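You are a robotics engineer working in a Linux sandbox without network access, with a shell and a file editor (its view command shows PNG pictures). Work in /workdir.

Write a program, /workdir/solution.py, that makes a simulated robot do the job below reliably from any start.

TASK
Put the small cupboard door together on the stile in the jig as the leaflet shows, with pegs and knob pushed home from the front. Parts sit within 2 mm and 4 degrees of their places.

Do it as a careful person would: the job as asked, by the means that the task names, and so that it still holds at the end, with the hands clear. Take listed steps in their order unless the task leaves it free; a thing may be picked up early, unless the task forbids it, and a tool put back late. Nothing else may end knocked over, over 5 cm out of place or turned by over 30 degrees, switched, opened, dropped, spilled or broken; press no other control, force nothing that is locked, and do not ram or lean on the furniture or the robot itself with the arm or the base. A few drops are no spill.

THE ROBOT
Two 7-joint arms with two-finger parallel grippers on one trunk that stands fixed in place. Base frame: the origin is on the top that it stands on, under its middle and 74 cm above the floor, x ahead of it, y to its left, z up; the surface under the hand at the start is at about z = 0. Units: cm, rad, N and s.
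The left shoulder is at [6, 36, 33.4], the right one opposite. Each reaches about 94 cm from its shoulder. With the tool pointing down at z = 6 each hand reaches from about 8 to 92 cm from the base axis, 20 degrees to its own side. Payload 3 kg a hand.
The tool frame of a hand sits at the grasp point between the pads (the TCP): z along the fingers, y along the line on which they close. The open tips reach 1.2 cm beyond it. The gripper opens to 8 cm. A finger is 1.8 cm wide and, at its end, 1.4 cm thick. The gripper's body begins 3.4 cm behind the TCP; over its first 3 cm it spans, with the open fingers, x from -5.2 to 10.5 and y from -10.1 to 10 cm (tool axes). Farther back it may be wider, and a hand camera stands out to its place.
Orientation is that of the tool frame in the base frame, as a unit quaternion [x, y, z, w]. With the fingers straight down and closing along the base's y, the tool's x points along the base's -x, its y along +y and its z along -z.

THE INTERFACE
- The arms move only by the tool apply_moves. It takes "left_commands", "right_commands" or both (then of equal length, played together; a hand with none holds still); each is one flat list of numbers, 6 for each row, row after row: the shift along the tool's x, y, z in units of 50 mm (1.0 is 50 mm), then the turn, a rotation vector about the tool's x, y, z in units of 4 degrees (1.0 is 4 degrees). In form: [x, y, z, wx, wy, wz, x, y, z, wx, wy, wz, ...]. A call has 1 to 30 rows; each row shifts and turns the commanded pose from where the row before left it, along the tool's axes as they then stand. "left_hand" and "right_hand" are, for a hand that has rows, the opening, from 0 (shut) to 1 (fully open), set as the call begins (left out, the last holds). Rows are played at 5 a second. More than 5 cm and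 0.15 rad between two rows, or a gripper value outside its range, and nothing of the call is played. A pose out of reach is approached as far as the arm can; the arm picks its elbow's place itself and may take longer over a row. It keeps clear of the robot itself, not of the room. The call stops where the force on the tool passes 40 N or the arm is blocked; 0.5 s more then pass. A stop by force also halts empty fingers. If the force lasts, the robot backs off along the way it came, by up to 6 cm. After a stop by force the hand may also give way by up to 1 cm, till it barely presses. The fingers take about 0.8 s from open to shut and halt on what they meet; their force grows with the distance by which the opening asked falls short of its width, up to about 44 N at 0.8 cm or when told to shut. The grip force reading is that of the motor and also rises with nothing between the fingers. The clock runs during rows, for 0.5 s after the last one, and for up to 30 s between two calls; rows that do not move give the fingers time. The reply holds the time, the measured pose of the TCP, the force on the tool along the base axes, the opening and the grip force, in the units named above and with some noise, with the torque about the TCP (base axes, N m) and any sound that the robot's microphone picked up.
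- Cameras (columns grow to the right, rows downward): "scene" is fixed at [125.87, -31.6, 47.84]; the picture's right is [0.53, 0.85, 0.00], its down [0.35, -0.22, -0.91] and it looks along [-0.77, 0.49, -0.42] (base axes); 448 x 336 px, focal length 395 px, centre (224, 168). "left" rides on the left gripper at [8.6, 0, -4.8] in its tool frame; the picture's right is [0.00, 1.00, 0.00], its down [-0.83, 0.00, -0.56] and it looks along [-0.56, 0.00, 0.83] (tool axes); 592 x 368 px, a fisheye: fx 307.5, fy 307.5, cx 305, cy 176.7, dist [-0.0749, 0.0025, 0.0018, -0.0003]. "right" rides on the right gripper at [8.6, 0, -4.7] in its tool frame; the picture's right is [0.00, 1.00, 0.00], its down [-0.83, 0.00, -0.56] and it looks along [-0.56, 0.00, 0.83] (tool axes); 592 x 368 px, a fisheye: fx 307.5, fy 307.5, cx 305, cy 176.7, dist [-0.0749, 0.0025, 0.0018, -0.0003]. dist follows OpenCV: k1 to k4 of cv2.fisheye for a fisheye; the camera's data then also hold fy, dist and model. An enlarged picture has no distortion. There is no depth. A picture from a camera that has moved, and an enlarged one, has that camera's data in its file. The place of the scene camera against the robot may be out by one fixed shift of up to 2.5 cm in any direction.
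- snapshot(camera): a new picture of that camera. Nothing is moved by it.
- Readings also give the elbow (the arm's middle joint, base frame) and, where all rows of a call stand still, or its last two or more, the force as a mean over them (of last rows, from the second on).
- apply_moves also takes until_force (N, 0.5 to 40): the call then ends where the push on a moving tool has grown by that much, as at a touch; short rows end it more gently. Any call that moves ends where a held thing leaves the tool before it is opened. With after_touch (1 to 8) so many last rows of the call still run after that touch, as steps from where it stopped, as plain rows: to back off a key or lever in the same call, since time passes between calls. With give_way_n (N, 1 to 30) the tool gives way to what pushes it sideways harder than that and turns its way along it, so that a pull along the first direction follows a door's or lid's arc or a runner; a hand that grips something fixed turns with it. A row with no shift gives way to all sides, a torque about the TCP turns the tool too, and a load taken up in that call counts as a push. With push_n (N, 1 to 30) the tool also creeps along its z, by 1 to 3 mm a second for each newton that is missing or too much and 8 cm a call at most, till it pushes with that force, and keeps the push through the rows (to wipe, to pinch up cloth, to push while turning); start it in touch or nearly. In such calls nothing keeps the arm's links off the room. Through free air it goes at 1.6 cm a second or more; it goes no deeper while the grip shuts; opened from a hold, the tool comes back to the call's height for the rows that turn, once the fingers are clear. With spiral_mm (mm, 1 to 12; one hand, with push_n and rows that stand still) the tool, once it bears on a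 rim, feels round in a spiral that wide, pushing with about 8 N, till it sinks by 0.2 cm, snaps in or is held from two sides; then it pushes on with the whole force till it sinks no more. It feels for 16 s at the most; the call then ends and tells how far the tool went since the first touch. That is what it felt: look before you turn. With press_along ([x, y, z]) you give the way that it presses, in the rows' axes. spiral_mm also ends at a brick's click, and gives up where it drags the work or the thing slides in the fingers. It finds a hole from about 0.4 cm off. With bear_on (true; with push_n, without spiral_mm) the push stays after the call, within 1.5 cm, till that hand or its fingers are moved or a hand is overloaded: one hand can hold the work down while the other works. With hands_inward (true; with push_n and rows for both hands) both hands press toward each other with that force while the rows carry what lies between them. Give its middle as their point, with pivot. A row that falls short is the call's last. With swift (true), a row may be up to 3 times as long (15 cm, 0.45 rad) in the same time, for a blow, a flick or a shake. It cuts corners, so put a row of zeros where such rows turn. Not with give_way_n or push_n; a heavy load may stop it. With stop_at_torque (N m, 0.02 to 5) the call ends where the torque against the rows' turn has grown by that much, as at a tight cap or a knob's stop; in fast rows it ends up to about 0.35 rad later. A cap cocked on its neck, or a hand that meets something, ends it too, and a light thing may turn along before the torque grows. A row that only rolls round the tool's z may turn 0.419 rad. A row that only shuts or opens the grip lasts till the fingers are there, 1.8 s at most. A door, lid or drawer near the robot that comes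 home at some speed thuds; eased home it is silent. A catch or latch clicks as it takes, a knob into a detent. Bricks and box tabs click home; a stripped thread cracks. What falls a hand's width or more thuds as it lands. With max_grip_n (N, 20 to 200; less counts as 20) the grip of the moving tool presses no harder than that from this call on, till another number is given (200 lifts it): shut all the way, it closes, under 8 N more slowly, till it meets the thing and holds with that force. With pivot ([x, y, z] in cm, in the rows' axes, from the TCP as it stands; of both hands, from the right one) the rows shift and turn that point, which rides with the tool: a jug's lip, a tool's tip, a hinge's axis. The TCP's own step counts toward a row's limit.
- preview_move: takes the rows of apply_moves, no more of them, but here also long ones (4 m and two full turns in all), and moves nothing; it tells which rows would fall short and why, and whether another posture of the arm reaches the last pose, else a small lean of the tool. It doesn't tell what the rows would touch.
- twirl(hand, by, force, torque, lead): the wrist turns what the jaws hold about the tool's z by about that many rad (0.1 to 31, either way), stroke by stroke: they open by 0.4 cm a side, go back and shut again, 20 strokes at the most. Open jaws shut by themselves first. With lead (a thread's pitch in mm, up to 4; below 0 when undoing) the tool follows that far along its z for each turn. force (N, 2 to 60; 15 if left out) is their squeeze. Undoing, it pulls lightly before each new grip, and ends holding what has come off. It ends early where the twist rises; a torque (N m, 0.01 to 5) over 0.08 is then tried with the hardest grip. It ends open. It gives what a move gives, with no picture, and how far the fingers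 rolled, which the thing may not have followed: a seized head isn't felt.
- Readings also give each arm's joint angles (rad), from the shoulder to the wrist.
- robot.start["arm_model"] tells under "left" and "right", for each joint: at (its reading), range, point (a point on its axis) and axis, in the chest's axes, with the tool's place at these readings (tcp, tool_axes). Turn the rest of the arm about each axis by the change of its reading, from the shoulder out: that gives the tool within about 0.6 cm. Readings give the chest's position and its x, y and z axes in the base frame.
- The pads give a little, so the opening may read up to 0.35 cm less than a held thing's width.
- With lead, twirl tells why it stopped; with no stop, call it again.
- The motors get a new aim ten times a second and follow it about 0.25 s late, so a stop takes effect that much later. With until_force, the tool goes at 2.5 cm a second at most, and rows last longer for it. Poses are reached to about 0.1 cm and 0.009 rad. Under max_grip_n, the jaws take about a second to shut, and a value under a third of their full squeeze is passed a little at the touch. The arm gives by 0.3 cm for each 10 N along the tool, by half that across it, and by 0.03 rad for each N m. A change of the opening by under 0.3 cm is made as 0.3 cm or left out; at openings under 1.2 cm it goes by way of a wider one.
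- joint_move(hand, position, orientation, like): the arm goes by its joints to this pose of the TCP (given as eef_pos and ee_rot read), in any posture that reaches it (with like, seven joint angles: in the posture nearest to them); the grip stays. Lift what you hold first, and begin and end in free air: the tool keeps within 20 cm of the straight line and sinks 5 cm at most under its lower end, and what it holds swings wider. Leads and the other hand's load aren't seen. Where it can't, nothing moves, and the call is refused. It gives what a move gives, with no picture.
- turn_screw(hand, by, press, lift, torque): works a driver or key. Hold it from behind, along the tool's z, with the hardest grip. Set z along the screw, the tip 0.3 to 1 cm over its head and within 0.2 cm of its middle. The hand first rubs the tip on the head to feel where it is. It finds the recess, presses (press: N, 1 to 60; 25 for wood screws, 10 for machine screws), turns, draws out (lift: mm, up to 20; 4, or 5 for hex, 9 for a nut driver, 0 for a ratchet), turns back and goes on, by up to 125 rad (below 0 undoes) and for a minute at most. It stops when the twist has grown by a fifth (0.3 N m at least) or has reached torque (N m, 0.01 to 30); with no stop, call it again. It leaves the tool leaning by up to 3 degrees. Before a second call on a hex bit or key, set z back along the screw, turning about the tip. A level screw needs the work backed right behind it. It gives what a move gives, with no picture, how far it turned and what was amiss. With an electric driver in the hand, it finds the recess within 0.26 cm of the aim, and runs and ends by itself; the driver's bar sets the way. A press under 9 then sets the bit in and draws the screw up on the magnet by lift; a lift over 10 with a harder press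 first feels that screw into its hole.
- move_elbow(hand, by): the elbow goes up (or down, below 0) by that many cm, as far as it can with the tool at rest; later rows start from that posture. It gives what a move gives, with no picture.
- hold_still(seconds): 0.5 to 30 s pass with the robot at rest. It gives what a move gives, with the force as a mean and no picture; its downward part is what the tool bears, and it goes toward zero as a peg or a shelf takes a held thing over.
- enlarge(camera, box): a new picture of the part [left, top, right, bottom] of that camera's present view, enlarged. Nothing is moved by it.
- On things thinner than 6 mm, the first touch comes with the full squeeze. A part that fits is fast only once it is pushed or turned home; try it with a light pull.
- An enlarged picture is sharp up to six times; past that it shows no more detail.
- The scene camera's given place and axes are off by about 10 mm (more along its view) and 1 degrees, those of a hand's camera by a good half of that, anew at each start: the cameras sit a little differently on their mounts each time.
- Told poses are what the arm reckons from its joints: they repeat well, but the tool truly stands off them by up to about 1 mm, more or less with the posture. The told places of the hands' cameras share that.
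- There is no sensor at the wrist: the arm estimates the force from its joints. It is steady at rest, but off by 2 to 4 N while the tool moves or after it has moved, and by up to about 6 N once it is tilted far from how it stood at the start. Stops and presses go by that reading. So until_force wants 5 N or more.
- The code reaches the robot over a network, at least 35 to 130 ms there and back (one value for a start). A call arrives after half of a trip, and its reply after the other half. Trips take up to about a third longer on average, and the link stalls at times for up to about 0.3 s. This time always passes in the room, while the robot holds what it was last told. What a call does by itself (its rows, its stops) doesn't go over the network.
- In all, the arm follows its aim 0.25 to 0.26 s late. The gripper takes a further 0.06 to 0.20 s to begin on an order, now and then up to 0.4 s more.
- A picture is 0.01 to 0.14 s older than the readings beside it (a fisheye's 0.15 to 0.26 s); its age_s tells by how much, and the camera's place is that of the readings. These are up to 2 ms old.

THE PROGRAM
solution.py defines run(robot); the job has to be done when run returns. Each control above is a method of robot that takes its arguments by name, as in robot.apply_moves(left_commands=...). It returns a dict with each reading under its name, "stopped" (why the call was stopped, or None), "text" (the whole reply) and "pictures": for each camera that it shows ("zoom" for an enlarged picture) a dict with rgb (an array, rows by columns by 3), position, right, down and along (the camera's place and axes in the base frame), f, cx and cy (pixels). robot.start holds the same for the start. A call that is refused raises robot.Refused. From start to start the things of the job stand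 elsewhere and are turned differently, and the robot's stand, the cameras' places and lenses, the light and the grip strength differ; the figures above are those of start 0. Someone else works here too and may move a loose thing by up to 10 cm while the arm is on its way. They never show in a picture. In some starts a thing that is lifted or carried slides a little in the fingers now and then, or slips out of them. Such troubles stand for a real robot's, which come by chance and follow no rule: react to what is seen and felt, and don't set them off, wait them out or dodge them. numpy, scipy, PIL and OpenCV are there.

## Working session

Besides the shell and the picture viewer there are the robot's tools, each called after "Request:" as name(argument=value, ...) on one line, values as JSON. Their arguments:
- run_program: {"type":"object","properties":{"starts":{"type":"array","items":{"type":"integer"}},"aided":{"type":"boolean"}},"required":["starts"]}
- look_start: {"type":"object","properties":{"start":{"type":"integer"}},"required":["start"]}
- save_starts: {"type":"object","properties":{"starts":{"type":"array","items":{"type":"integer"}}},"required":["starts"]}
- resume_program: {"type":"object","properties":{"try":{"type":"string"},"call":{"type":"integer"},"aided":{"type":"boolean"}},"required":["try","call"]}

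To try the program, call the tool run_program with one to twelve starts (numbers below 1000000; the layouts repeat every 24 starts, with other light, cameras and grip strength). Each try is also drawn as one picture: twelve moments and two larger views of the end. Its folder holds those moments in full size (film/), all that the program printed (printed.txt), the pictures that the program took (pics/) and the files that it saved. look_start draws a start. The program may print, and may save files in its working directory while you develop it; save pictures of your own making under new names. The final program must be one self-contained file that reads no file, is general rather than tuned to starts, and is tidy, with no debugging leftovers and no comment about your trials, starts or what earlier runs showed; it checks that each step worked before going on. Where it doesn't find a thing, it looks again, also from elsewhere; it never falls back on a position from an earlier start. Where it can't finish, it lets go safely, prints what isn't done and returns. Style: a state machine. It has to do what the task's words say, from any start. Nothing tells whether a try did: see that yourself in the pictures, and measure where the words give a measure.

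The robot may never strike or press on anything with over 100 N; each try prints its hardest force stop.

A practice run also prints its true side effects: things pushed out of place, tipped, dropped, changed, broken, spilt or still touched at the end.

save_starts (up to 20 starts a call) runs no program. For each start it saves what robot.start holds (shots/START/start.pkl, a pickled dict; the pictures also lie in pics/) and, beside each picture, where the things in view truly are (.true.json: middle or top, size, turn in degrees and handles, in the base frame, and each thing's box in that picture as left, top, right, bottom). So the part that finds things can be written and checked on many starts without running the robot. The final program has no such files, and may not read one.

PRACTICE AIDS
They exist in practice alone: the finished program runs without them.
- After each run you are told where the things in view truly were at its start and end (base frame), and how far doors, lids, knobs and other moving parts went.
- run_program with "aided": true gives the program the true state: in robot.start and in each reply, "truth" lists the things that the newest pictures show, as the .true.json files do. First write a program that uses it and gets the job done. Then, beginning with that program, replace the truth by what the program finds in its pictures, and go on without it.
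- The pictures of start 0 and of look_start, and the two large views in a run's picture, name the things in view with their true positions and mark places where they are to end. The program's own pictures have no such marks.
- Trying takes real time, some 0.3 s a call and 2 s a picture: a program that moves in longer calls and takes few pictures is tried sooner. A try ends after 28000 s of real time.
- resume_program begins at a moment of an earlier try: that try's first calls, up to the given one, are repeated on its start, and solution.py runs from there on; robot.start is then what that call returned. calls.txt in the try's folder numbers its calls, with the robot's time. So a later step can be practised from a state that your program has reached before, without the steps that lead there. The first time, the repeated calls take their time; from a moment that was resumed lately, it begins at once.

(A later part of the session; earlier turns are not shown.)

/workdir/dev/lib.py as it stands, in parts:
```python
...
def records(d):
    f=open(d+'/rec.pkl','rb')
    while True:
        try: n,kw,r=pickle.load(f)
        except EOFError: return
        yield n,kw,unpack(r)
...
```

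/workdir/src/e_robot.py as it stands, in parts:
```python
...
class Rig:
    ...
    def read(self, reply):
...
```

```bash
cd /workdir; for s in 19 3 5 7 12; do echo == $s; grep "!!!\|---\|stopped\|refused\|missing\|spiral\|sound\|=====.*\(lay\|slide\)\|review\|pinched" runs/018_start$s/log.txt | grep -v "PRESS" | cut -c1-170; done
```

```text
== 19
[0 t0] --- SURVEY
[32 t44] --- SORT
[110 t187]    [apply_moves stopped] stopped in row 7 (left hand): the held thing left the tool; the commanded pose is now
[110 t187] !!! trouble in TAKE the rail did not come up
[110 t187] --- RECOVER
[492 t676] !!! trouble in INSERT the door is not where it was
[492 t676] --- RECOVER
[496 t680] !!! trouble in INSERT the door is not where it was
[496 t680] --- RECOVER
[500 t684] !!! trouble in INSERT the door is not where it was
[500 t684] --- RECOVER
[501 t687] --- SURVEY
[562 t786] pinched right 3.16 3.2 [ 1.552 -0.296  1.701]
[609 t848] pinched left 3.16 3.2 [0.075 0.634 0.801]
[655 t914] pinched right 4.36 4.4 [0.285 0.705 0.502]
[661 t920] --- CHECK
[665 t925] review rail:0.85/100 rail:0.88/139 rail:0.90/106 panel:0.00/0 panel:0.00/0 stile:0.94/300 peg:0.78/36 peg:0.83/36 peg:0.66/50 peg:0.65/51 knob:0.58/125
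[669 t930] --- GIVE_UP
[669 t930] --- FINISH
== 3
[0 t0] --- SURVEY
[30 t45] --- SORT
[54 t99] --- SLIDE
[54 t99] ===== slide left [-5.603 13.834  2.413 -1.194 -1.232  1.228] [-17.603  13.834   2.409  -1.194  -1.232   1.228]
[67 t134] ===== lay rail right 1.4 True x [-0.5    0.866  0.   ] z [ 0.  0. -1.] at [-15.5    -3.732   3.1  ]
[85 t167] --- LAY_DOWN
[326 t474] !!! trouble in INSERT the stile does not go in
[326 t474] --- RECOVER
[343 t507] spiral chest axes: [[1.0, 0.0, 0.0001], [0.0, 1.0, 0.0], [-0.0001, 0.0, 1.0]]
[344 t508] !!! trouble in INSERT the stile does not go in
[344 t508] --- RECOVER
[361 t541] spiral chest axes: [[1.0, 0.0, 0.0001], [0.0, 1.0, 0.0], [-0.0001, 0.0, 1.0]]
[362 t542] !!! trouble in INSERT the stile does not go in
[362 t542] --- RECOVER
[376 t562]    [apply_moves stopped] stopped in row 3 (left hand): it sank and bears again, or is held from two sides; the
[376 t562] spiral stopped in row 3 (left hand): it sank and bears again, or is held from two sides; the commanded pose is now the measured one
[494 t720] pinched left 3.15 3.2 [-0.351  0.206  1.801]
[545 t785] pinched right 3.15 3.2 [-2.335  0.633 -0.295]
[584 t834]    [sound] heard thud
[594 t845] !!! trouble in VERIFY the knob is not in its place
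[594 t845] --- RECOVER
[595 t849] --- SEARCH
[620 t889] !!! trouble in CHOOSE no hand can get at the knob
[620 t889] --- RECOVER
[621 t892] !!! trouble in CHOOSE no hand can get at the knob
[621 t892] --- RECOVER
[622 t894] !!! trouble in CHOOSE no hand can get at the knob
[622 t894] --- RECOVER
[623 t896] !!! trouble in CHOOSE no hand can get at the knob
[623 t896] --- RECOVER
[624 t898] !!! trouble in CHOOSE no hand can get at the knob
[624 t898] --- RECOVER
[625 t900] !!! trouble in CHOOSE no hand can get at the knob
[625 t900] --- RECOVER
[626 t901] !!! trouble in CHOOSE no hand can get at the knob
[626 t901] --- RECOVER
[627 t903] !!! trouble in CHOOSE no hand can get at the knob
[627 t903] --- RECOVER
[628 t905] !!! trouble in CHOOSE no hand can get at the knob
[628 t905] --- RECOVER
[629 t907] !!! trouble in CHOOSE no hand can get at the knob
[629 t907] --- GIVE_UP
[629 t907] --- FINISH
== 5
[0 t0] --- SURVEY
[31 t45] --- SORT
[50 t88] ===== lay rail left 5.1 False x [ 0.259 -0.966  0.   ] z [ 0.184  0.049 -0.982] at [18.518 -1.932  3.523]
[67 t125] --- LAY_DOWN
[92 t162]    [refused] joint_move it found no way there; nothing moved
[295 t417] !!! trouble in INSERT the stile does not go in
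[295 t417] --- RECOVER
[312 t450] spiral chest axes: [[1.0, 0.0, 0.0001], [0.0, 1.0, 0.0], [-0.0001, 0.0, 1.0]]
[313 t451] !!! trouble in INSERT the stile does not go in
[313 t451] --- RECOVER
[442 t618] pinched left 3.17 3.2 [-0.073 -1.208  1.093]
[490 t678] pinched left 3.17 3.2 [-1.13   0.138  1.901]
[535 t739] !!! trouble in VERIFY the knob is not in its place
[535 t739] --- RECOVER
[536 t744] --- SEARCH
[591 t824] !!! trouble in SEARCH a knob is not to be found
[591 t824] --- RECOVER
[592 t837] --- SEARCH
[645 t918] !!! trouble in SEARCH a knob is not to be found
[645 t918] --- RECOVER
[646 t930] --- SEARCH
[700 t1010] !!! trouble in SEARCH a knob is not to be found
[700 t1010] --- RECOVER
[701 t1023] --- SEARCH
[754 t1104] !!! trouble in SEARCH a knob is not to be found
[754 t1104] --- RECOVER
[755 t1116] --- SEARCH
[809 t1202] !!! trouble in SEARCH a knob is not to be found
[809 t1202] --- RECOVER
[810 t1214] --- SEARCH
[863 t1301] !!! trouble in SEARCH a knob is not to be found
[863 t1301] --- RECOVER
[864 t1314] --- SEARCH
[917 t1398] !!! trouble in SEARCH a knob is not to be found
[917 t1398] --- RECOVER
[918 t1411] --- SEARCH
[971 t1497] !!! trouble in SEARCH a knob is not to be found
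[971 t1497] --- RECOVER
[972 t1510] --- SEARCH
[1028 t1602] !!! trouble in SEARCH a knob is not to be found
[1028 t1602] --- RECOVER
[1029 t1615] --- SEARCH
[1082 t1703] !!! trouble in SEARCH a knob is not to be found
[1082 t1703] --- GIVE_UP
[1082 t1703] --- FINISH
== 7
[0 t0] --- SURVEY
[30 t51] --- SORT
[55 t111] --- SLIDE
[55 t111] ===== slide right [-29.717  -3.396   2.421  -1.569  -0.07    0.072] [-33.717   1.604   2.427  -1.569  -0.07    0.072]
[261 t428] --- SEARCH
[286 t468] !!! trouble in CHOOSE no hand can get at the stile
[286 t468] --- RECOVER
[287 t473] !!! trouble in CHOOSE no hand can get at the stile
[287 t473] --- RECOVER
[288 t474] !!! trouble in CHOOSE no hand can get at the stile
[288 t474] --- RECOVER
[289 t476] !!! trouble in CHOOSE no hand can get at the stile
[289 t476] --- RECOVER
[290 t478] !!! trouble in CHOOSE no hand can get at the stile
[290 t478] --- RECOVER
[291 t479] !!! trouble in CHOOSE no hand can get at the stile
[291 t479] --- RECOVER
[292 t481] !!! trouble in CHOOSE no hand can get at the stile
[292 t481] --- RECOVER
[293 t482] !!! trouble in CHOOSE no hand can get at the stile
[293 t482] --- RECOVER
[294 t484] !!! trouble in CHOOSE no hand can get at the stile
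[294 t484] --- RECOVER
[295 t486] !!! trouble in CHOOSE no hand can get at the stile
[295 t486] --- RECOVER
[296 t488] !!! trouble in CHOOSE no hand can get at the stile
[296 t488] --- GIVE_UP
[296 t488] --- FINISH
== 12
[0 t0] --- SURVEY
[30 t48] --- SORT
[86 t168] !!! trouble in INSERT the rail does not go in
[86 t168] --- RECOVER
[105 t202] spiral chest axes: [[1.0, 0.0, 0.0001], [0.0, 1.0, 0.0], [-0.0001, 0.0, 1.0]]
[294 t454] !!! trouble in INSERT the stile does not go in
[294 t454] --- RECOVER
[349 t527] !!! trouble in TAKE no clear way for the left arm
[349 t527] --- RECOVER
[351 t530] !!! trouble in TAKE no clear way for the left arm
[351 t530] --- RECOVER
[353 t534] !!! trouble in TAKE no clear way for the left arm
[353 t534] --- RECOVER
[429 t644] pinched right 3.14 3.2 [-0.715  2.397  2.006]
[483 t717] pinched right 3.14 3.2 [1.411 2.546 0.607]
[528 t783] pinched left 4.34 4.4 [-1.567  1.411 -2.094]
[534 t788] --- CHECK
[538 t795] review rail:0.90/90 rail:0.83/130 rail:0.88/128 panel:0.00/0 panel:0.00/0 stile:0.97/300 peg:0.84/31 peg:0.87/31 peg:0.69/45 peg:0.80/45 knob:0.72/106
[551 t818] --- RECOVER
[565 t843] --- RECOVER
[581 t868] --- RECOVER
[596 t892] --- RECOVER
[610 t916] --- RECOVER
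[617 t926] --- GIVE_UP
[617 t926] --- FINISH
```

```bash
cd /workdir; for s in 3 5 12; do echo == $s; awk '/===== knob stile/,/out knob stile/' runs/018_start$s/log.txt | grep -v "seek\|RECOVER" | cut -c1-170; done; echo; for s in 3 5; do echo == $s; awk '/===== knob (left|right)/,/!!!/' runs/018_start$s/log.txt | cut -c1-170; done
```

```text
== 3
[298 t435] ===== knob stile left 0.3 True x [1.    0.001 0.001] z [ 0.001 -0.005 -1.   ] at [-0.017  5.072 18.622]
[305 t448] align 0.8 0.79 0.7 0.81 0.7 0.79 0.48 0.31 0.71 0.87 [ 0.113  0.064 -0.07 ]
[309 t454] shut 1.98 2.0 [ 0.  -0.2  1.2]
[318 t464] align 0.73 0.73 0.64 0.22 0.73 0.23 0.25 0.71 0.54 0.84 [ 0.065  0.001 -0.153]
[318 t464] measure stile 0.95 door 0.83 hand [-0.066 -0.003  0.095 -0.002  0.001  0.002] 
[321 t468] measure stile 0.95 door 0.9 hand [-0.202  0.018  0.109 -0.001  0.001  0.001] [ 0.001  0.234 -0.017]
[326 t474] pushed 10 left 2.541 [0.781 0.349 0.498] [-0.148  0.017  0.     0.003 -0.     0.005]
[326 t474] !!! trouble in INSERT the stile does not go in
[331 t478] align 0.75 0.76 0.64 0.3 0.7 0.68 0.31 0.61 0.59 0.83 [ 0.029  0.041 -0.079]
[331 t478] measure stile 0.93 door 0.82 hand [-0.105  0.003  0.052  0.001 -0.003  0.002] 
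[337 t484] measure stile 0.95 door 0.89 hand [-0.129 -0.009  0.07   0.    -0.001  0.   ] [ 0.034  0.021 -0.016]
[342 t490] pushed 10 left 2.512 [-1.27   0.423  0.706] [-0.074 -0.023 -0.    -0.002 -0.002 -0.003]
[343 t507] spiral chest axes: [[1.0, 0.0, 0.0001], [0.0, 1.0, 0.0], [-0.0001, 0.0, 1.0]]
[344 t508] pushed 10 left 2.471 [-1.482  0.494  0.707] [ 0.099 -0.001  0.    -0.004 -0.007 -0.   ]
[344 t508] !!! trouble in INSERT the stile does not go in
[349 t512] align 0.77 0.77 0.56 0.32 0.74 0.31 0.23 0.6 0.53 0.85 [ 0.058  0.061 -0.123]
[349 t512] measure stile 0.94 door 0.84 hand [-0.075  0.009  0.059  0.001  0.005  0.001] 
[355 t519] measure stile 0.96 door 0.89 hand [-0.093 -0.014  0.067  0.     0.006  0.001] [ 0.052 -0.002 -0.016]
[360 t524] pushed 10 left 2.506 [0.5   0.487 1.701] [-0.053  0.01   0.     0.003  0.    -0.001]
[361 t541] spiral chest axes: [[1.0, 0.0, 0.0001], [0.0, 1.0, 0.0], [-0.0001, 0.0, 1.0]]
[362 t542] pushed 10 left 2.456 [-1.053  0.484  2.306] [ 0.007 -0.035 -0.    -0.001 -0.009 -0.001]
[362 t542] !!! trouble in INSERT the stile does not go in
[367 t547] align 0.65 0.72 0.58 0.25 0.65 0.32 0.32 0.71 0.52 0.83 [ 0.134  0.023 -0.11 ]
[367 t547] measure stile 0.94 door 0.83 hand [0.083 0.008 0.007 0.    0.013 0.001] 
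[370 t550] measure stile 0.95 door 0.87 hand [-0.066  0.025 -0.016  0.002  0.014  0.003] [-0.002  0.148  0.004]
[375 t556] pushed 10 left 2.493 [-1.059 -0.074  1.001] [-0.074  0.04   0.001  0.002  0.004 -0.006]
[376 t562]    [apply_moves stopped] stopped in row 3 (left hand): it sank and bears again, or is held from two sides; the
[376 t562] spiral stopped in row 3 (left hand): it sank and bears again, or is held from two sides; the commanded pose is now the measured one
[377 t563] pushed 10 left 0.122 [ 0.073 -0.358  1.599] [-0.014  0.014  0.     0.002  0.004 -0.004]
[378 t565] pushed 20 left 0.112 [ 0.498 -0.781  1.297] [-0.042 -0.     0.001 -0.    -0.006 -0.001]
[379 t567] pushed 30 left 0.042 [-0.491 -0.642  1.999] [-0.014  0.014  0.     0.004 -0.001  0.001]
[385 t575] align 0.52 0.15 0.59 0.33 0.37 0.27 0.29 0.28 0.49 0.76 [-0.112  0.123  0.033]
[385 t575] out knob stile 0.014 0.64 0.59 0.23 0.2 0.25 0.2 0.24 0.26
== 5
[265 t381] ===== knob stile left 0.4 True x [1.    0.    0.001] z [ 0.001 -0.003 -1.   ] at [-0.01   5.037 18.634]
[272 t392] align 0.88 0.91 [-0.052  0.019 -0.011]
[277 t399] shut 1.98 2.0 [-0.1  1.4  4.8]
[284 t405] align 0.83 0.69 0.83 0.45 0.82 0.52 0.33 0.38 0.84 0.87 [-0.133 -0.014 -0.019]
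[284 t405] measure stile 0.95 door 0.87 hand [ 0.17   0.018  0.161 -0.002 -0.002  0.   ] 
[290 t412] measure stile 0.98 door 0.9 hand [ 0.128  0.002  0.151 -0.002 -0.005 -0.   ] [-0.001  0.083  0.007]
[295 t417] pushed 10 left 2.312 [-0.066  0.062  3.2  ] [-0.101 -0.001 -0.    -0.002  0.     0.001]
[295 t417] !!! trouble in INSERT the stile does not go in
[303 t423] align 0.84 0.77 0.78 0.84 0.62 0.72 0.67 0.23 0.76 0.87 [-0.027  0.031  0.065]
[303 t423] measure stile 0.95 door 0.88 hand [ 0.03  -0.003  0.121  0.013 -0.022  0.004] 
[306 t428] measure stile 0.96 door 0.9 hand [ 0.093 -0.012  0.143  0.01  -0.021  0.001] [ 0.007 -0.026 -0.024]
[311 t433] pushed 10 left 2.438 [-1.764  0.477  3.405] [-0.055 -0.037 -0.002 -0.004 -0.007  0.002]
[312 t450] spiral chest axes: [[1.0, 0.0, 0.0001], [0.0, 1.0, 0.0], [-0.0001, 0.0, 1.0]]
[313 t451] pushed 10 left 2.378 [-0.484 -0.928  2.699] [-0.014 -0.014 -0.    -0.005 -0.007 -0.   ]
[313 t451] !!! trouble in INSERT the stile does not go in
[321 t458] align 0.8 0.68 0.76 0.46 0.8 0.47 0.4 0.44 0.77 0.85 [-0.103  0.036  0.043]
[321 t458] measure stile 0.95 door 0.85 hand [ 0.294 -0.003  0.165  0.002 -0.015  0.002] 
[324 t462] measure stile 0.97 door 0.81 hand [ 0.255  0.007  0.158  0.002 -0.014  0.001] [ 0.008  0.026 -0.052]
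[329 t468] pushed 10 left 0.07 [ 0.283 -0.43   3.299] [-0.046 -0.032 -0.001 -0.004 -0.002 -0.004]
[335 t476] align 0.75 0.43 0.79 0.45 0.76 0.42 0.48 0.47 0.42 0.84 [-0.053 -0.031 -0.075]
[335 t476] out knob stile 0.032 0.88 0.88 0.88 0.2 0.2 0.21 0.15 0.21
== 12
[262 t414] ===== knob stile left 0.4 True x [ 1.    -0.     0.001] z [ 0.001  0.001 -1.   ] at [-0.02   4.981 18.631]
[269 t426] align 0.93 0.89 [0.    0.053 0.029]
[276 t435] shut 1.99 2.0 [ 3.3 -1.3 -1.4]
[286 t445] align 0.94 0.89 [-0.048  0.078  0.012]
[286 t445] measure stile 0.96 door 0.9 hand [-0.101 -0.004  0.091  0.002 -0.001  0.001] 
[289 t448] measure stile 0.96 door 0.9 hand [-0.119 -0.038  0.085  0.001 -0.001 -0.001] [-0.022  0.     0.015]
[294 t454] pushed 10 left 2.26 [-2.477 -2.332 -0.498] [-0.038 -0.056 -0.     0.001 -0.01  -0.008]
[294 t454] !!! trouble in INSERT the stile does not go in
[299 t458] align 0.84 0.49 0.82 0.83 0.33 0.57 0.79 0.4 0.43 0.88 [0.013 0.072 0.063]
[299 t458] measure stile 0.96 door 0.87 hand [-0.146 -0.017  0.057 -0.006 -0.001  0.001] 
[302 t462] measure stile 0.96 door 0.9 hand [-0.133 -0.02   0.113 -0.005 -0.     0.   ] [ 0.041  0.065 -0.064]
[307 t469] pushed 10 left 0.058 [-1.9   -2.757  8.102] [-0.109  0.031 -0.    -0.005  0.003 -0.002]
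[313 t477] align 0.88 0.9 [ 0.06   0.067 -0.001]
[313 t477] out knob stile 0.061 0.93 0.94 0.28 0.29 0.17 0.18 0.21 0.23

== 3
[551 t791] ===== knob left 1.4 True x [ 0.251 -0.868 -0.428] z [ 0.433  0.496 -0.752] at [-0.234  1.891 18.319]
[558 t804] align 0.68 0.65 0.53 0.4 0.46 0.32 0.28 0.36 0.39 0.75 [-0.032  0.116 -0.067]
[558 t804] seek knob 0.69 0.66 0.67 0.65 [ 0.13  -0.127 -0.089 -0.013 -0.07  -0.083]
[564 t812] shut 2.07 2.2 [1.7 0.9 0.9]
[572 t820] align 0.74 0.3 0.61 0.5 0.59 0.5 0.37 0.59 0.58 0.85 [-0.08  -0.163  0.041]
[572 t820] seek knob 0.58 0.51 0.57 0.53 [-0.182  0.021 -0.054 -0.001  0.011 -0.   ]
[572 t820] measure knob 0.57 door 0.85 hand [-0.178  0.021 -0.056 -0.002  0.011 -0.001] 
[578 t826] seek knob 0.58 0.54 0.59 0.53 [ 0.022  0.009 -0.041  0.024  0.143 -0.   ]
[578 t826] measure knob 0.54 door 0.89 hand [-0.174  0.009 -0.066  0.024  0.154 -0.   ] [ 0.01   0.016 -0.064]
[583 t832] pushed 7 left 0.986 [-0.635 -2.192  0.112] [ 0.029 -0.004  0.036  0.003 -0.     0.003]
[584 t834]    [sound] heard thud
[585 t835] --- PRESS
[590 t841] align 0.89 0.95 [ 0.037  0.036 -0.02 ]
[590 t841] out knob 0.294 0.06 0.13 0.12 0.04 0.07 0.08 0.12 0.1
[594 t845] align 0.77 0.77 0.5 0.14 0.75 0.78 0.13 0.29 0.76 0.9 [ 0.107  0.026 -0.033]
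[594 t845] out knob 0.265 0.13 0.15 0.15 0.12 0.12 0.11 0.14 0.09
[594 t845] !!! trouble in VERIFY the knob is not in its place
== 5
[496 t684] ===== knob right 0.7 True x [-0.353 -0.867 -0.351] z [-0.612  0.498 -0.614] at [ 0.302  1.856 18.254]
[504 t700] align 0.76 0.75 0.46 0.51 0.43 0.29 0.3 0.36 0.33 0.86 [ 0.036 -0.003 -0.021]
[504 t700] seek knob 0.72 0.72 0.71 0.7 [-0.011 -0.007 -0.003  0.024  0.024  0.096]
[508 t707] shut 2.05 2.2 [ 3.8 -2.5  3.9]
[514 t714] align 0.92 0.93 [ 0.054 -0.109  0.032]
[514 t714] seek knob 0.46 0.47 0.47 0.49 [ 0.159 -0.022 -0.133  0.021 -0.02  -0.007]
[514 t714] measure knob 0.57 door 0.93 hand [ 0.011 -0.018 -0.007  0.02  -0.012 -0.009] 
[517 t716] seek knob 0.58 0.58 0.58 0.56 [ 0.009 -0.019 -0.027  0.001  0.002  0.001]
[517 t716] measure knob 0.55 door 0.89 hand [ 0.07  -0.019 -0.066  0.001 -0.015  0.001] [ 0.044 -0.061  0.013]
[522 t722] pushed 7 left 0.888 [-5.017 -1.073  1.202] [-0.026  0.003 -0.046  0.     0.002  0.001]
[524 t725] --- PRESS
[531 t735] align 0.92 0.92 [-0.182 -0.01   0.098]
[531 t735] out knob 0.952 0.2 0.27 0.14 0.35 0.39 0.16 0.16 0.13
[535 t739] align 0.78 0.77 0.78 0.18 0.77 0.12 0.18 0.77 0.76 0.84 [-0.004  0.006  0.064]
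[535 t739] out knob 0.977 0.2 0.21 0.19 0.38 0.41 0.18 0.17 0.19
[535 t739] !!! trouble in VERIFY the knob is not in its place
```

```bash
cd /workdir; for s in 19 3 5 12; do echo == $s; awk '/===== peg/{n++} n>=3' runs/018_start$s/log.txt | grep "pushed\|=====\|\] out\|measure" | head -24| cut -c1-150; done; ls runs/018_start23/k | tail -32 | tr '\n' ' '
```

```text
== 19
[474 t650] ===== peg left 0.9 True x [ 0.166 -0.767 -0.62 ] z [ 0.199  0.642 -0.74 ] at [-10.064   2.244  18.108]
[492 t676] measure peg 0.83 door 0.47 hand [-0.174  0.018 -0.043  0.002  0.006  0.002] 
[496 t680] measure peg 0.83 door 0.45 hand [-0.211  0.013 -0.045  0.006  0.005 -0.001] 
[500 t684] measure peg 0.83 door 0.44 hand [-0.196 -0.007 -0.009 -0.006  0.001 -0.002] 
[539 t751] measure peg 0.84 door 0.9 hand [-0.153 -0.018  0.445 -0.015  0.107  0.005] 
[543 t755] measure peg 0.83 door 0.92 hand [-0.127 -0.083  0.587 -0.013  0.162  0.005] [0.026 0.085 0.053]
[548 t761] pushed 7 left 0.159 [-0.285  0.706 -0.098] [-0.01  -0.075 -0.008  0.001 -0.003  0.001]
[557 t774] out peg 0.169 0.65 0.67 0.45 0.22 0.15 0.24 0.15 0.12
[568 t791] out peg 0.015 0.67 0.42 0.39 0.25 0.24 0.22 0.27 0.16
[568 t791] ===== peg left 1.4 True x [ 0.166 -0.767 -0.62 ] z [ 0.198  0.642 -0.741] at [ 9.967  2.276 18.107]
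[585 t818] measure peg 0.82 door 0.92 hand [ 0.031 -0.008 -0.031  0.005  0.064  0.005] 
[591 t823] measure peg 0.83 door 0.91 hand [ 0.02  -0.027 -0.002  0.005  0.044  0.005] [-0.004 -0.012  0.05 ]
[596 t828] pushed 7 left 0.02 [-0.782 -1.198  0.403] [ 0.008 -0.023  0.008  0.001  0.002  0.001]
[604 t836] out peg 0.12 0.56 0.72 0.46 0.16 0.11 0.21 0.17 0.1
[615 t854] out peg 0.008 0.76 0.41 0.37 0.12 0.26 0.28 0.23 0.16
[615 t854] ===== knob right 0.7 True x [-0.13  -0.867 -0.482] z [-0.224  0.499 -0.837] at [ 0.13   1.86  18.347]
[634 t884] measure knob 0.56 door 0.86 hand [-0.103 -0.039  0.058 -0.01   0.054 -0.004] 
[637 t887] measure knob 0.51 door 0.92 hand [-0.064 -0.023  0.001  0.001  0.024  0.003] [ 0.035 -0.051  0.097]
[642 t893] pushed 7 left 0.111 [-0.703  0.711  0.004] [ 0.013 -0.043  0.021  0.002  0.004  0.004]
[649 t901] out knob 0.297 0.18 0.73 0.73 0.09 0.23 0.16 0.13 0.12
[661 t920] out knob 0.026 0.84 0.81 0.16 0.25 0.16 0.19 0.15 0.17
[669 t930] out panel 0.554 0.0 0.5 0.98 0.8 0.48 0.05 0.04 0.05
== 3
[454 t664] ===== peg left 0.8 True x [ 0.167 -0.769 -0.617] z [ 0.198  0.639 -0.743] at [-10.064   2.303  18.114]
[474 t690] measure peg 0.88 door 0.86 hand [ 0.069  0.047 -0.066  0.001 -0.006  0.002] 
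[477 t693] measure peg 0.81 door 0.91 hand [-0.001  0.057 -0.085  0.005 -0.02   0.006] [-0.026  0.015  0.025]
[482 t700] pushed 7 left 0.032 [ 0.212 -0.494  0.701] [-0.026  0.003 -0.033  0.001 -0.     0.001]
[489 t708] out peg 0.071 0.56 0.69 0.29 0.21 0.11 0.14 0.19 0.18
[500 t725] out peg 0.019 0.68 0.44 0.39 0.24 0.13 0.2 0.15 0.16
[500 t725] ===== peg left 1.0 True x [ 0.322 -0.769 -0.552] z [ 0.383  0.639 -0.667] at [ 9.89   2.314 18.109]
[518 t749] measure peg 0.82 door 0.84 hand [ 0.124  0.003  0.015 -0.009  0.028  0.008] 
[524 t754] measure peg 0.8 door 0.87 hand [ 0.152  0.017  0.013 -0.009  0.035  0.008] [ 0.005  0.    -0.014]
[529 t760] pushed 7 left 0.048 [-1.417  0.558  1.3  ] [-0.061  0.007 -0.068 -0.002 -0.003 -0.003]
[538 t772] out peg 0.154 0.61 0.63 0.27 0.21 0.14 0.2 0.19 0.2
[551 t791] out peg -0.002 0.68 0.34 0.25 0.21 0.31 0.2 0.24 0.12
[551 t791] ===== knob left 1.4 True x [ 0.251 -0.868 -0.428] z [ 0.433  0.496 -0.752] at [-0.234  1.891 18.319]
[572 t820] measure knob 0.57 door 0.85 hand [-0.178  0.021 -0.056 -0.002  0.011 -0.001] 
[578 t826] measure knob 0.54 door 0.89 hand [-0.174  0.009 -0.066  0.024  0.154 -0.   ] [ 0.01   0.016 -0.064]
[583 t832] pushed 7 left 0.986 [-0.635 -2.192  0.112] [ 0.029 -0.004  0.036  0.003 -0.     0.003]
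[590 t841] out knob 0.294 0.06 0.13 0.12 0.04 0.07 0.08 0.12 0.1
[594 t845] out knob 0.265 0.13 0.15 0.15 0.12 0.12 0.11 0.14 0.09
== 5
[402 t563] ===== peg left 0.9 True x [ 0.001 -0.821 -0.571] z [ 0.     0.571 -0.821] at [-10.008   2.306  18.251]
[421 t588] measure peg 0.83 door 0.94 hand [-0.177  0.047  0.052 -0.002 -0.009 -0.001] 
[424 t591] measure peg 0.85 door 0.93 hand [-0.144  0.044  0.045 -0.002 -0.004 -0.001] [-0.017 -0.033 -0.03 ]
[429 t596] pushed 7 left 0.114 [-0.43   0.84   1.703] [-0.032  0.004 -0.046  0.002 -0.     0.003]
[436 t604] out peg 0.398 0.29 0.61 0.54 0.31 0.23 0.21 0.18 0.17
[448 t623] out peg 0.016 0.69 0.56 0.39 0.24 0.32 0.3 0.2 0.23
[448 t623] ===== peg left 1.2 True x [ 0.001 -0.768 -0.641] z [ 0.     0.641 -0.768] at [ 9.992  2.278 18.141]
[468 t649] measure peg 0.79 door 0.89 hand [ 0.011  0.064 -0.148 -0.027 -0.01   0.009] 
[471 t652] measure peg 0.82 door 0.91 hand [ 0.051  0.058 -0.222  0.    -0.008  0.   ] [ 0.021 -0.025  0.021]
[476 t657] pushed 7 left 0.096 [-0.988  0.71  -0.299] [ 0.017 -0.028  0.021 -0.004 -0.001 -0.004]
[483 t664] out peg 0.077 0.55 0.54 0.33 0.13 0.13 0.13 0.12 0.07
[496 t684] out peg 0.001 0.7 0.39 0.21 0.22 0.26 0.29 0.12 0.17
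[496 t684] ===== knob right 0.7 True x [-0.353 -0.867 -0.351] z [-0.612  0.498 -0.614] at [ 0.302  1.856 18.254]
[514 t714] measure knob 0.57 door 0.93 hand [ 0.011 -0.018 -0.007  0.02  -0.012 -0.009] 
[517 t716] measure knob 0.55 door 0.89 hand [ 0.07  -0.019 -0.066  0.001 -0.015  0.001] [ 0.044 -0.061  0.013]
[522 t722] pushed 7 left 0.888 [-5.017 -1.073  1.202] [-0.026  0.003 -0.046  0.     0.002  0.001]
[531 t735] out knob 0.952 0.2 0.27 0.14 0.35 0.39 0.16 0.16 0.13
[535 t739] out knob 0.977 0.2 0.21 0.19 0.38 0.41 0.18 0.17 0.19
== 12
[350 t529] ===== peg left 1.4 True x [ 0.    -0.765 -0.644] z [ 0.001  0.644 -0.765] at [9.994 2.233 6.53 ]
[352 t533] ===== peg left 1.4 True x [ 0.    -0.765 -0.644] z [ 0.001  0.644 -0.765] at [9.994 2.233 6.53 ]
[354 t536] ===== peg left 1.3 True x [ 0.    -0.765 -0.644] z [ 0.001  0.644 -0.765] at [9.994 2.233 6.53 ]
[370 t559] measure peg 0.86 door 0.93 hand [-0.074 -0.015 -0.007  0.008  0.009  0.01 ] 
[375 t563] measure peg 0.74 door 0.96 hand [-0.069  0.017 -0.015  0.008  0.008  0.009] [-0.023  0.034  0.028]
[380 t570] pushed 10 left 0.018 [-1.557 -2.403 -0.398] [-0.021 -0.011 -0.025  0.     0.003  0.   ]
[381 t572] pushed 20 left -0.003 [  0.062 -17.466   0.302] [-0.034 -0.003 -0.04  -0.001  0.007 -0.001]
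[388 t582] out peg 0.08 0.66 0.59 0.48 0.44 0.13 0.25 0.2 0.14
[388 t582] ===== peg left 0.8 True x [ 0.149 -0.818 -0.555] z [ 0.213  0.575 -0.79 ] at [-10.102   2.26   18.22 ]
[404 t606] measure peg 0.79 door 0.95 hand [-0.118 -0.029 -0.005 -0.019  0.011 -0.006] 
[407 t609] measure peg 0.83 door 0.97 hand [-0.068 -0.034 -0.01  -0.019  0.014 -0.005] [-0.019 -0.022  0.036]
[412 t615] pushed 7 left 0.119 [-2.681 -2.27  -0.194] [ 0.012 -0.063  0.018  0.001  0.002  0.001]
[421 t628] out peg 0.15 0.57 0.56 0.39 0.16 0.11 0.15 0.13 0.13
[435 t650] out peg 0.014 0.69 0.49 0.38 0.24 0.27 0.23 0.17 0.19
[435 t650] ===== peg left 1.2 True x [ 0.455 -0.766 -0.455] z [ 0.543  0.643 -0.54 ] at [ 9.845  2.216 18.074]
[458 t682] measure peg 0.82 door 0.9 hand [-0.076 -0.009  0.032 -0.01   0.002  0.004] 
[464 t687] measure peg 0.79 door 0.87 hand [ 0.005 -0.057 -0.015 -0.008 -0.003 -0.013] [ 0.003 -0.001  0.017]
[469 t693] pushed 7 left 0.121 [-3.246 -2.271  0.308] [-0.019  0.009 -0.023  0.002 -0.001  0.003]
[478 t705] out peg 0.281 0.54 0.64 0.38 0.19 0.16 0.21 0.19 0.17
[489 t723] out peg -0.003 0.69 0.29 0.32 0.18 0.21 0.16 0.19 0.19
[489 t723] ===== knob left 1.3 True x [ 0.287 -0.819 -0.498] z [ 0.411  0.574 -0.708] at [-0.179  1.756 18.2  ]
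[506 t750] measure knob 0.72 door 0.95 hand [-0.04  -0.018 -0.004 -0.004  0.08  -0.006] 
[510 t754] measure knob 0.63 door 0.92 hand [-0.042  0.001  0.058 -0.001  0.048 -0.001] [-0.014 -0.003 -0.096]
[515 t761] pushed 7 left 0.039 [-1.695 -1.416  1.401] [-0.012  0.032 -0.016  0.002  0.003  0.002]
0555_measure.jpg 0555_measure.pkl 0558_measure.jpg 0558_measure.pkl 0572_verify.jpg 0572_verify.pkl 0587_verify.jpg 0587_verify.pkl 0591_review.jpg 0591_review.pkl 0595_verify.jpg 0595_verify.pkl 0600_verify.jpg 0600_verify.pkl 0610_verify.jpg 0610_verify.pkl 0615_verify.jpg 0615_verify.pkl 0625_verify.jpg 0625_verify.pkl 0630_verify.jpg 0630_verify.pkl 0642_verify.jpg 0642_verify.pkl 0647_verify.jpg 0647_verify.pkl 0657_verify.jpg 0657_verify.pkl 0662_verify.jpg 0662_verify.pkl 0672_verify.jpg 0672_verify.pkl 
```

```bash
cd /workdir; cat dev/k.py dev/pfit.py; python3 dev/k.py 0.8 2 runs/018_start23/k/0558_measure.jpg runs/018_start23/k/0587_verify.jpg runs/018_start3/k/0578_measure.jpg runs/018_start5/k/0531_verify.jpg runs/018_start19/k/0492_measure.jpg runs/018_start19/k/0543_measure.jpg
```

```text
import sys,glob,cv2,numpy as np
# k.py scale ncol files...
sc=float(sys.argv[1]); nc=int(sys.argv[2]); ims=[cv2.imread(f) for f in sys.argv[3:]]
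ims=[cv2.resize(i,None,fx=sc,fy=sc,interpolation=cv2.INTER_AREA) for i in ims]
h=max(i.shape[0] for i in ims); w=max(i.shape[1] for i in ims); nr=(len(ims)+nc-1)//nc
M=np.zeros((nr*h,nc*w,3),np.uint8)
for k,i in enumerate(ims):
    r,c=divmod(k,nc); M[r*h:r*h+i.shape[0],c*w:c*w+i.shape[1]]=i; cv2.putText(M,sys.argv[3+k].split('/')[-1][:-4],(c*w+2,r*h+12),0,.45,(0,0,255),1)
cv2.imwrite('/workdir/dev/m.png',M)
def kviews(files,kind,near=None):
    """(view, pose of the body of that kind nearest the view's axis, other bodies' boxes)"""
    SH={'board':BOARD,'hinge stile':HINGE_STILE,'stile':KNOB_STILE,'rail':RAIL,'panel':PANEL,'peg':PEG,'knob':KNOB,'leaflet':LEAFLET}; out=[]
    for f in files:
        V,B=pickle.load(open(f,'rb'))
        for rgb,m,fo,c in V:
            v=View(dict(rgb=rgb,f=fo,cx=c[0]+.5,cy=c[1]+.5,position=m[:3,3],right=m[:3,0],down=m[:3,1],along=m[:3,2]),Lens())
            bodies=[Body(k,SH[k],p) for k,p in B]; C=[b for b in bodies if b.kind in kind]
            mid=np.array(rgb.shape[1::-1])/2
            b=min(C,key=lambda b:norm(v.project(b.middle)[0]-mid)+1e3*(carry(inv(v.pose),b.middle)[2]<1))
            v.file=f; out.append((v,b.pose,boxes_of([o for o in bodies if o is not b])))
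    return out
def pfit(data,make,P,reach=(.25,.15,.08,.05,.04),fixed=(),prior=0.3,posesd=(.2,.02),show=None):
    keys=[k for k in P if k not in fixed]; P0=dict(P); poses=[d[1].copy() for d in data]; nk=len(keys)
    for span in reach:
        shape=make(P); alts=[make({**P,k:P[k]+1e-3}) for k in keys]; J=[];A=[];St=[];W=[];Vi=[]
        for i,(v,_,scr) in enumerate(data):
            b=Body('x',shape,poses[i]); pts,n=v.outline(b,scr+b.boxes,700)
            if len(pts)<4: continue
            E=shape.edges; d=E[:,1]-E[:,0]; s=np.clip(((pts[:,None]-E[None,:,0])*d).sum(2)/(d*d).sum(1),0,1)
            w=norm(pts[:,None]-E[None,:,0]-s[...,None]*d,axis=2).argmin(1); s=s[np.arange(len(w)),w][:,None]
            px,_=v.project(carry(b.pose,pts)); width=max(3,span*v.f/np.median(norm(carry(b.pose,pts)-v.eye,axis=1))); off,st=v.edges_near(px,n,width)
            Jk=np.zeros((len(pts),nk+6*len(data)))
            for j,a in enumerate(alts): Jk[:,j]=((v.project(carry(b.pose,a.edges[w,0]*(1-s)+a.edges[w,1]*s))[0]-px)*n).sum(1)/1e-3
            for j in range(6): Jk[:,nk+6*i+j]=((v.project(carry(b.pose@twist(np.eye(6)[j]*1e-4),pts))[0]-px)*n).sum(1)/1e-4
            J.append(Jk);A.append(off);St.append(st);W.append(np.full(len(pts),width));Vi.append(np.full(len(pts),i))
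        J,A,St,W,Vi=map(np.concatenate,(J,A,St,W,Vi)); x=np.zeros(J.shape[1]); pr=1/np.r_[[prior]*nk,np.tile(np.repeat(posesd,3),len(data))]**2
        for share in(.6,.4,.3,.2,.2):
            m=A-(J@x)[:,None]; sc=np.maximum(.9,share*W)[:,None]
            bel=np.clip(St/.12,0,1)*(St>FAINT)/(1+(m/sc)**2)**2; k=bel.argmax(1); mm=m[np.arange(len(k)),k]; w=bel.max(1)/np.maximum(1,.5*sc[:,0])**2
            H=J.T@(w[:,None]*J)+np.diag(pr); x+=np.linalg.solve(H,J.T@(w*mm)-pr*(x+np.r_[[P[k]-P0[k] for k in keys],np.zeros(6*len(data))]))
        P={**P,**{k:P[k]+d for k,d in zip(keys,x)}}; poses=[m@twist(x[nk+6*i:nk+6*i+6]) for i,m in enumerate(poses)]
    sd=np.sqrt(np.diag(inv(H)))
    print(' '.join(f'{k}={P[k]:.3f}({s:.3f})' for k,s in zip(keys,sd))); print('inl',[round(float(np.mean(np.abs(mm[Vi==i])<1.3)),2) for i in set(Vi)])
    if show: sheet([draw(data[i][0],[Body('x',make(P),poses[i])]) for i in show],2)
    return P
```

View /workdir/dev/m.png

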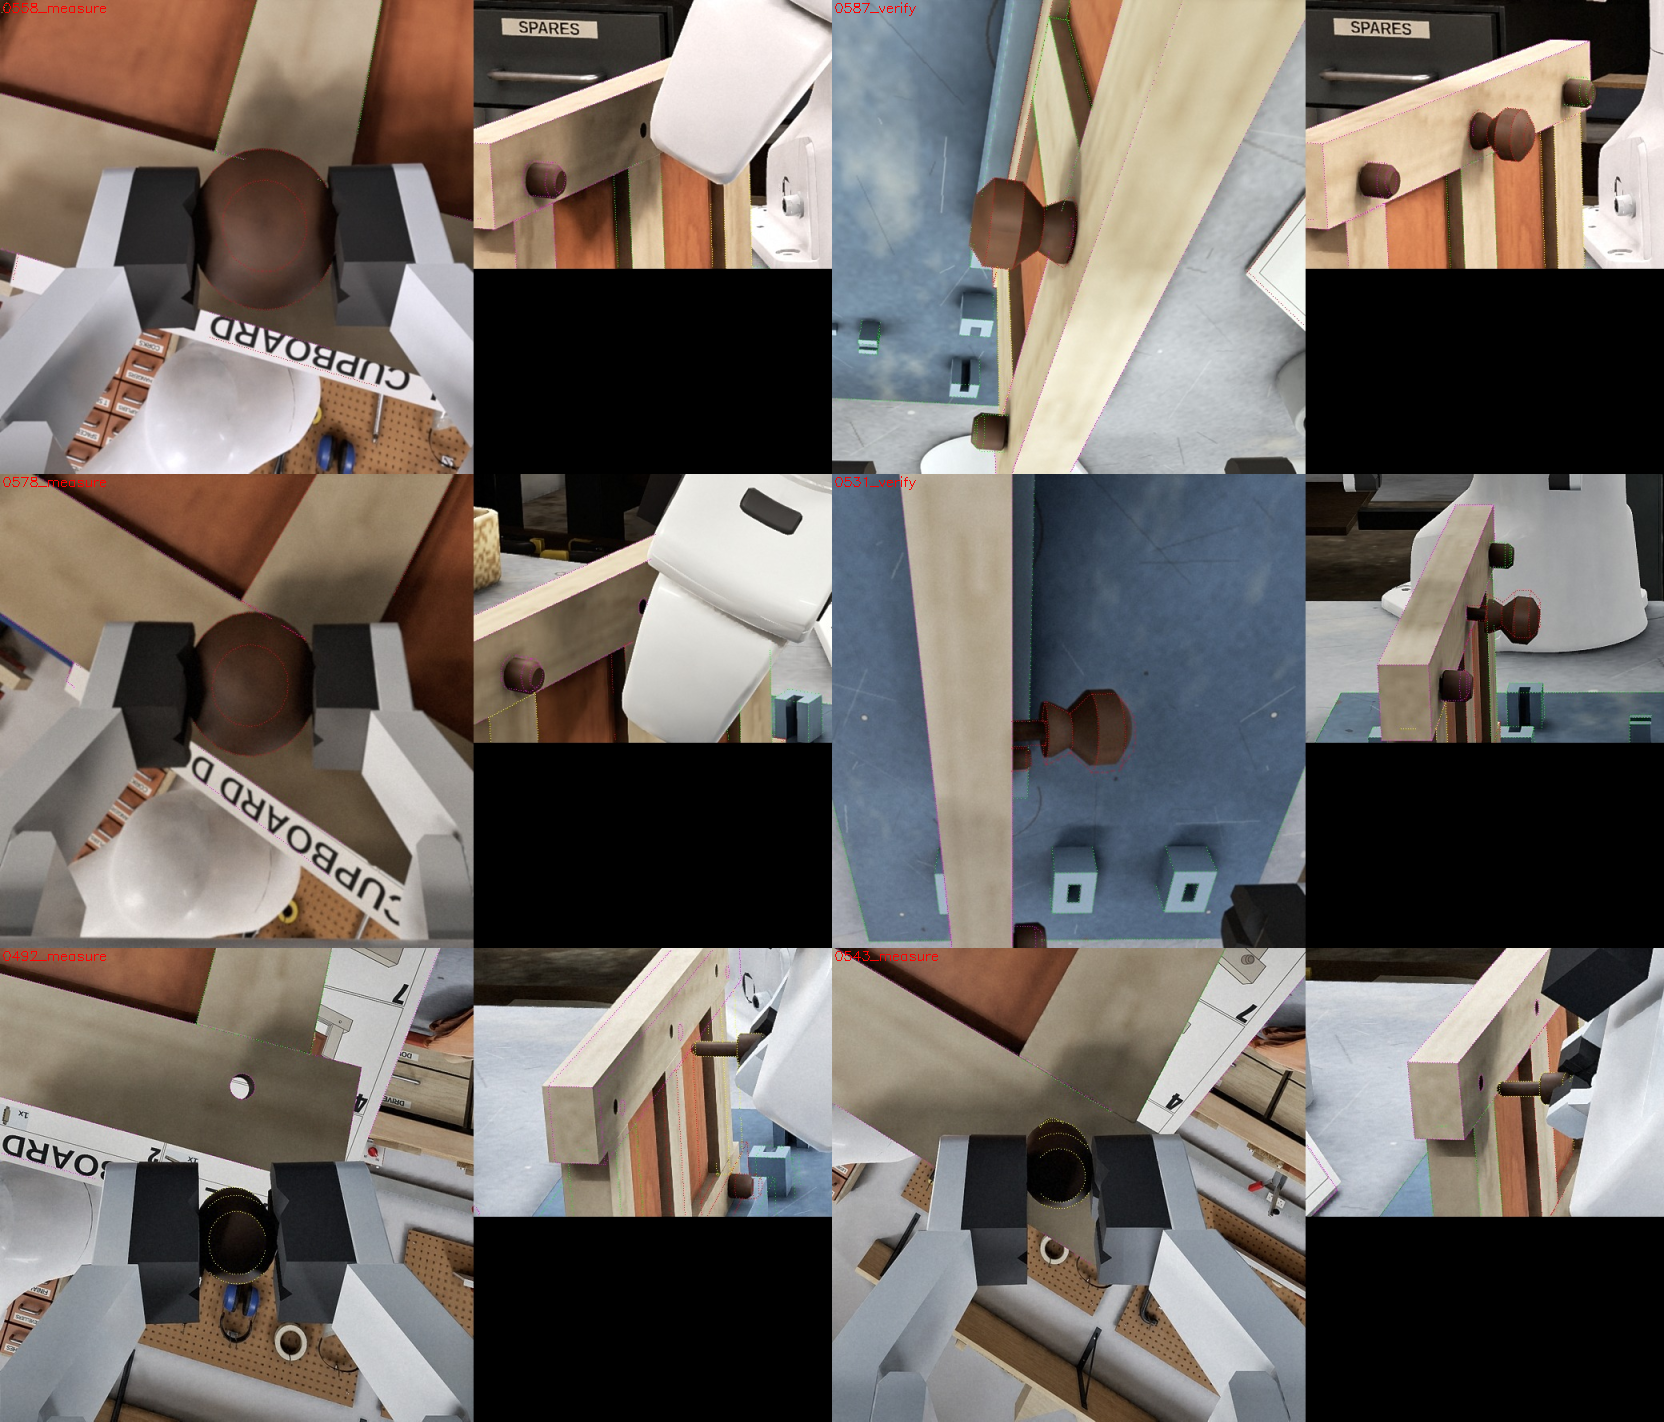

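```bash
cd /workdir; export OMP_NUM_THREADS=1; cat > dev/t24.py <<'E'
exec(open('/workdir/dev/lib.py').read())
for k,(n,kw,r) in enumerate(records('/workdir/runs/018_start3')):
    if k in (321,):
        print(n,kw); print(r['truth'])
    if k in (326,343,376,583): print(k,n,{a:b for a,b in kw.items() if 'comm' not in a}); print('\n'.join(l for l in r['text'].split('\n') if 'right_' not in l and 'chest' not in l and 'joint' not in l and 'elbow' not in l))
E
python3 dev/t24.py | cut -c1-1800
```

```text
enlarge {'camera': 'scene', 'box': [131, 96, 217, 171]}
[{'name': 'knob stile', 'centre': [43.4, 3.9, 21.1], 'size': [26.0, 2.0, 3.2], 'yaw': 134.0, 'tilt': 180, 'foot_top_z': [19.5, 22.7]}, {'name': 'end rail', 'centre': [50.6, -3.2, 12.1], 'size': [3.2, 2.0, 13.8], 'yaw': 135.0, 'tilt': 180, 'foot_top_z': [5.2, 19.0]}, {'name': 'middle rail', 'centre': [43.5, 3.9, 12.1], 'size': [3.2, 2.0, 13.8], 'yaw': -45.0, 'tilt': 0, 'foot_top_z': [5.2, 19.0]}, {'name': 'end rail', 'centre': [36.4, 10.9, 12.1], 'size': [3.2, 2.0, 13.8], 'yaw': -45.0, 'tilt': 180, 'foot_top_z': [5.2, 19.0]}, {'name': 'cherry door panel', 'centre': [40.0, 7.4, 12.1], 'size': [7.9, 1.3, 10.1], 'yaw': 136.0, 'tilt': 0, 'foot_top_z': [7.0, 17.1]}, {'name': 'cherry door panel', 'centre': [47.1, 0.3, 12.1], 'size': [7.9, 1.3, 10.1], 'yaw': 135.0, 'tilt': 0, 'foot_top_z': [7.0, 17.1]}, {'name': 'walnut peg', 'centre': [41.9, 28.4, 3.2], 'size': [1.3, 1.3, 3.1], 'yaw': 134.0, 'tilt': 90, 'foot_top_z': [2.5, 3.9]}, {'name': 'walnut peg', 'centre': [38.7, 31.5, 3.2], 'size': [1.3, 1.3, 3.1], 'yaw': 134.0, 'tilt': 90, 'foot_top_z': [2.5, 3.9]}, {'name': 'walnut peg', 'centre': [35.5, 34.7, 3.2], 'size': [1.3, 1.3, 3.1], 'yaw': 134.0, 'tilt': 90, 'foot_top_z': [2.5, 3.9]}, {'name': 'walnut peg', 'centre': [32.3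, 37.9, 3.2], 'size': [1.3, 1.3, 3.1], 'yaw': 134.0, 'tilt': 90, 'foot_top_z': [2.5, 3.9]}, {'name': 'walnut door knob', 'centre': [32.7, 28.5, 3.2], 'size': [2.2, 2.2, 4.3], 'yaw': 135.0, 'tilt': 90, 'foot_top_z': [2.1, 4.3]}, {'name': 'hinge stile', 'centre': [43.5, 3.9, 6.0], 'size': [26.0, 2.0, 3.2], 'yaw': 135.0, 'tilt': 0, 'foot_top_z': [4.4, 7.6]}, {'name': 'door board', 'centre': [47.0, 7.4, 3.6], 'size': [70.0, 34.0, 7.2], 'yaw': 135.0, 'tilt': 0, 'foot_top_z': [0.0, 7.2]}, {'name': 'cupboard door leaflet', 'centre': [24.3, -20.5, 13.3], 'size': [42.
326 apply_moves {'until_force': 10}
time: 473.6
left_eef_pos: [43.13, 3.86, 21.26]
left_ee_rot: [0.387, 0.922, 0.002, 0.001]
left_wrist_force: [-0.8, 0.3, 0.5]
left_ft_torque: [-0.18, -0.09, 0.04]
left_finger_gap: 1.98
left_gripper_force: 23.1
stopped in row 4 (left hand): the force on the tool changed by as much as was asked; the commanded pose now lies on the row's line, as far along as the tool got
343 apply_moves {'push_n': 10, 'spiral_mm': 3.5, 'press_along': [0.0009510070945443954, -0.0019491774641951353, 0.9999976481435937]}
time: 506.7
left_eef_pos: [43.24, 4.05, 21.24]
left_ee_rot: [0.38, 0.925, 0.003, 0.005]
left_wrist_force: [0.8, -2.2, 6.5]
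left_mean force: [0.01, -0.59, 7.4]
left_ft_torque: [-0.08, -0.09, -0.03]
left_finger_gap: 1.98
left_gripper_force: 22.8
the left tool went since the first touch: [0.02, 0.19, 0.0]
376 apply_moves {'push_n': 10, 'spiral_mm': 3.5, 'press_along': [0.009954959366919147, -7.0211251252029414e-06, 0.99995044813966]}
time: 561.7
left_eef_pos: [43.4, 3.82, 18.8]
left_ee_rot: [0.381, 0.925, 0.0, 0.005]
left_wrist_force: [0.4, 0.0, 1.3]
left_mean force: [0.16, -0.36, 6.14]
left_ft_torque: [-0.15, 0.02, 0.17]
left_finger_gap: 1.98
left_gripper_force: 23.2
the left tool went since the first touch: [0.18, -0.08, -2.39]
stopped in row 3 (left hand): it sank and bears again, or is held from two sides; the commanded pose is now the measured one
583 apply_moves {'until_force': 7}
time: 832.3
left_eef_pos: [46.57, 6.58, 18.23]
left_ee_rot: [0.808, 0.428, -0.392, -0.1]
left_wrist_force: [2.0, 1.1, 0.1]
left_ft_torque: [0.01, -0.03, 0.12]
left_finger_gap: 2.07
left_gripper_force: 23.3
stopped in row 8 (left hand): the force on the tool changed by as much as was asked; the commanded pose now lies on the row's line, as far along as the tool got
```

```bash
cd /workdir; python3 dev/k.py 0.85 2 runs/018_start3/k/0318_measure.jpg runs/018_start3/k/0321_measure.jpg runs/018_start5/k/0303_measure.jpg runs/018_start5/k/0306_measure.jpg
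```

```text
(no output)
```

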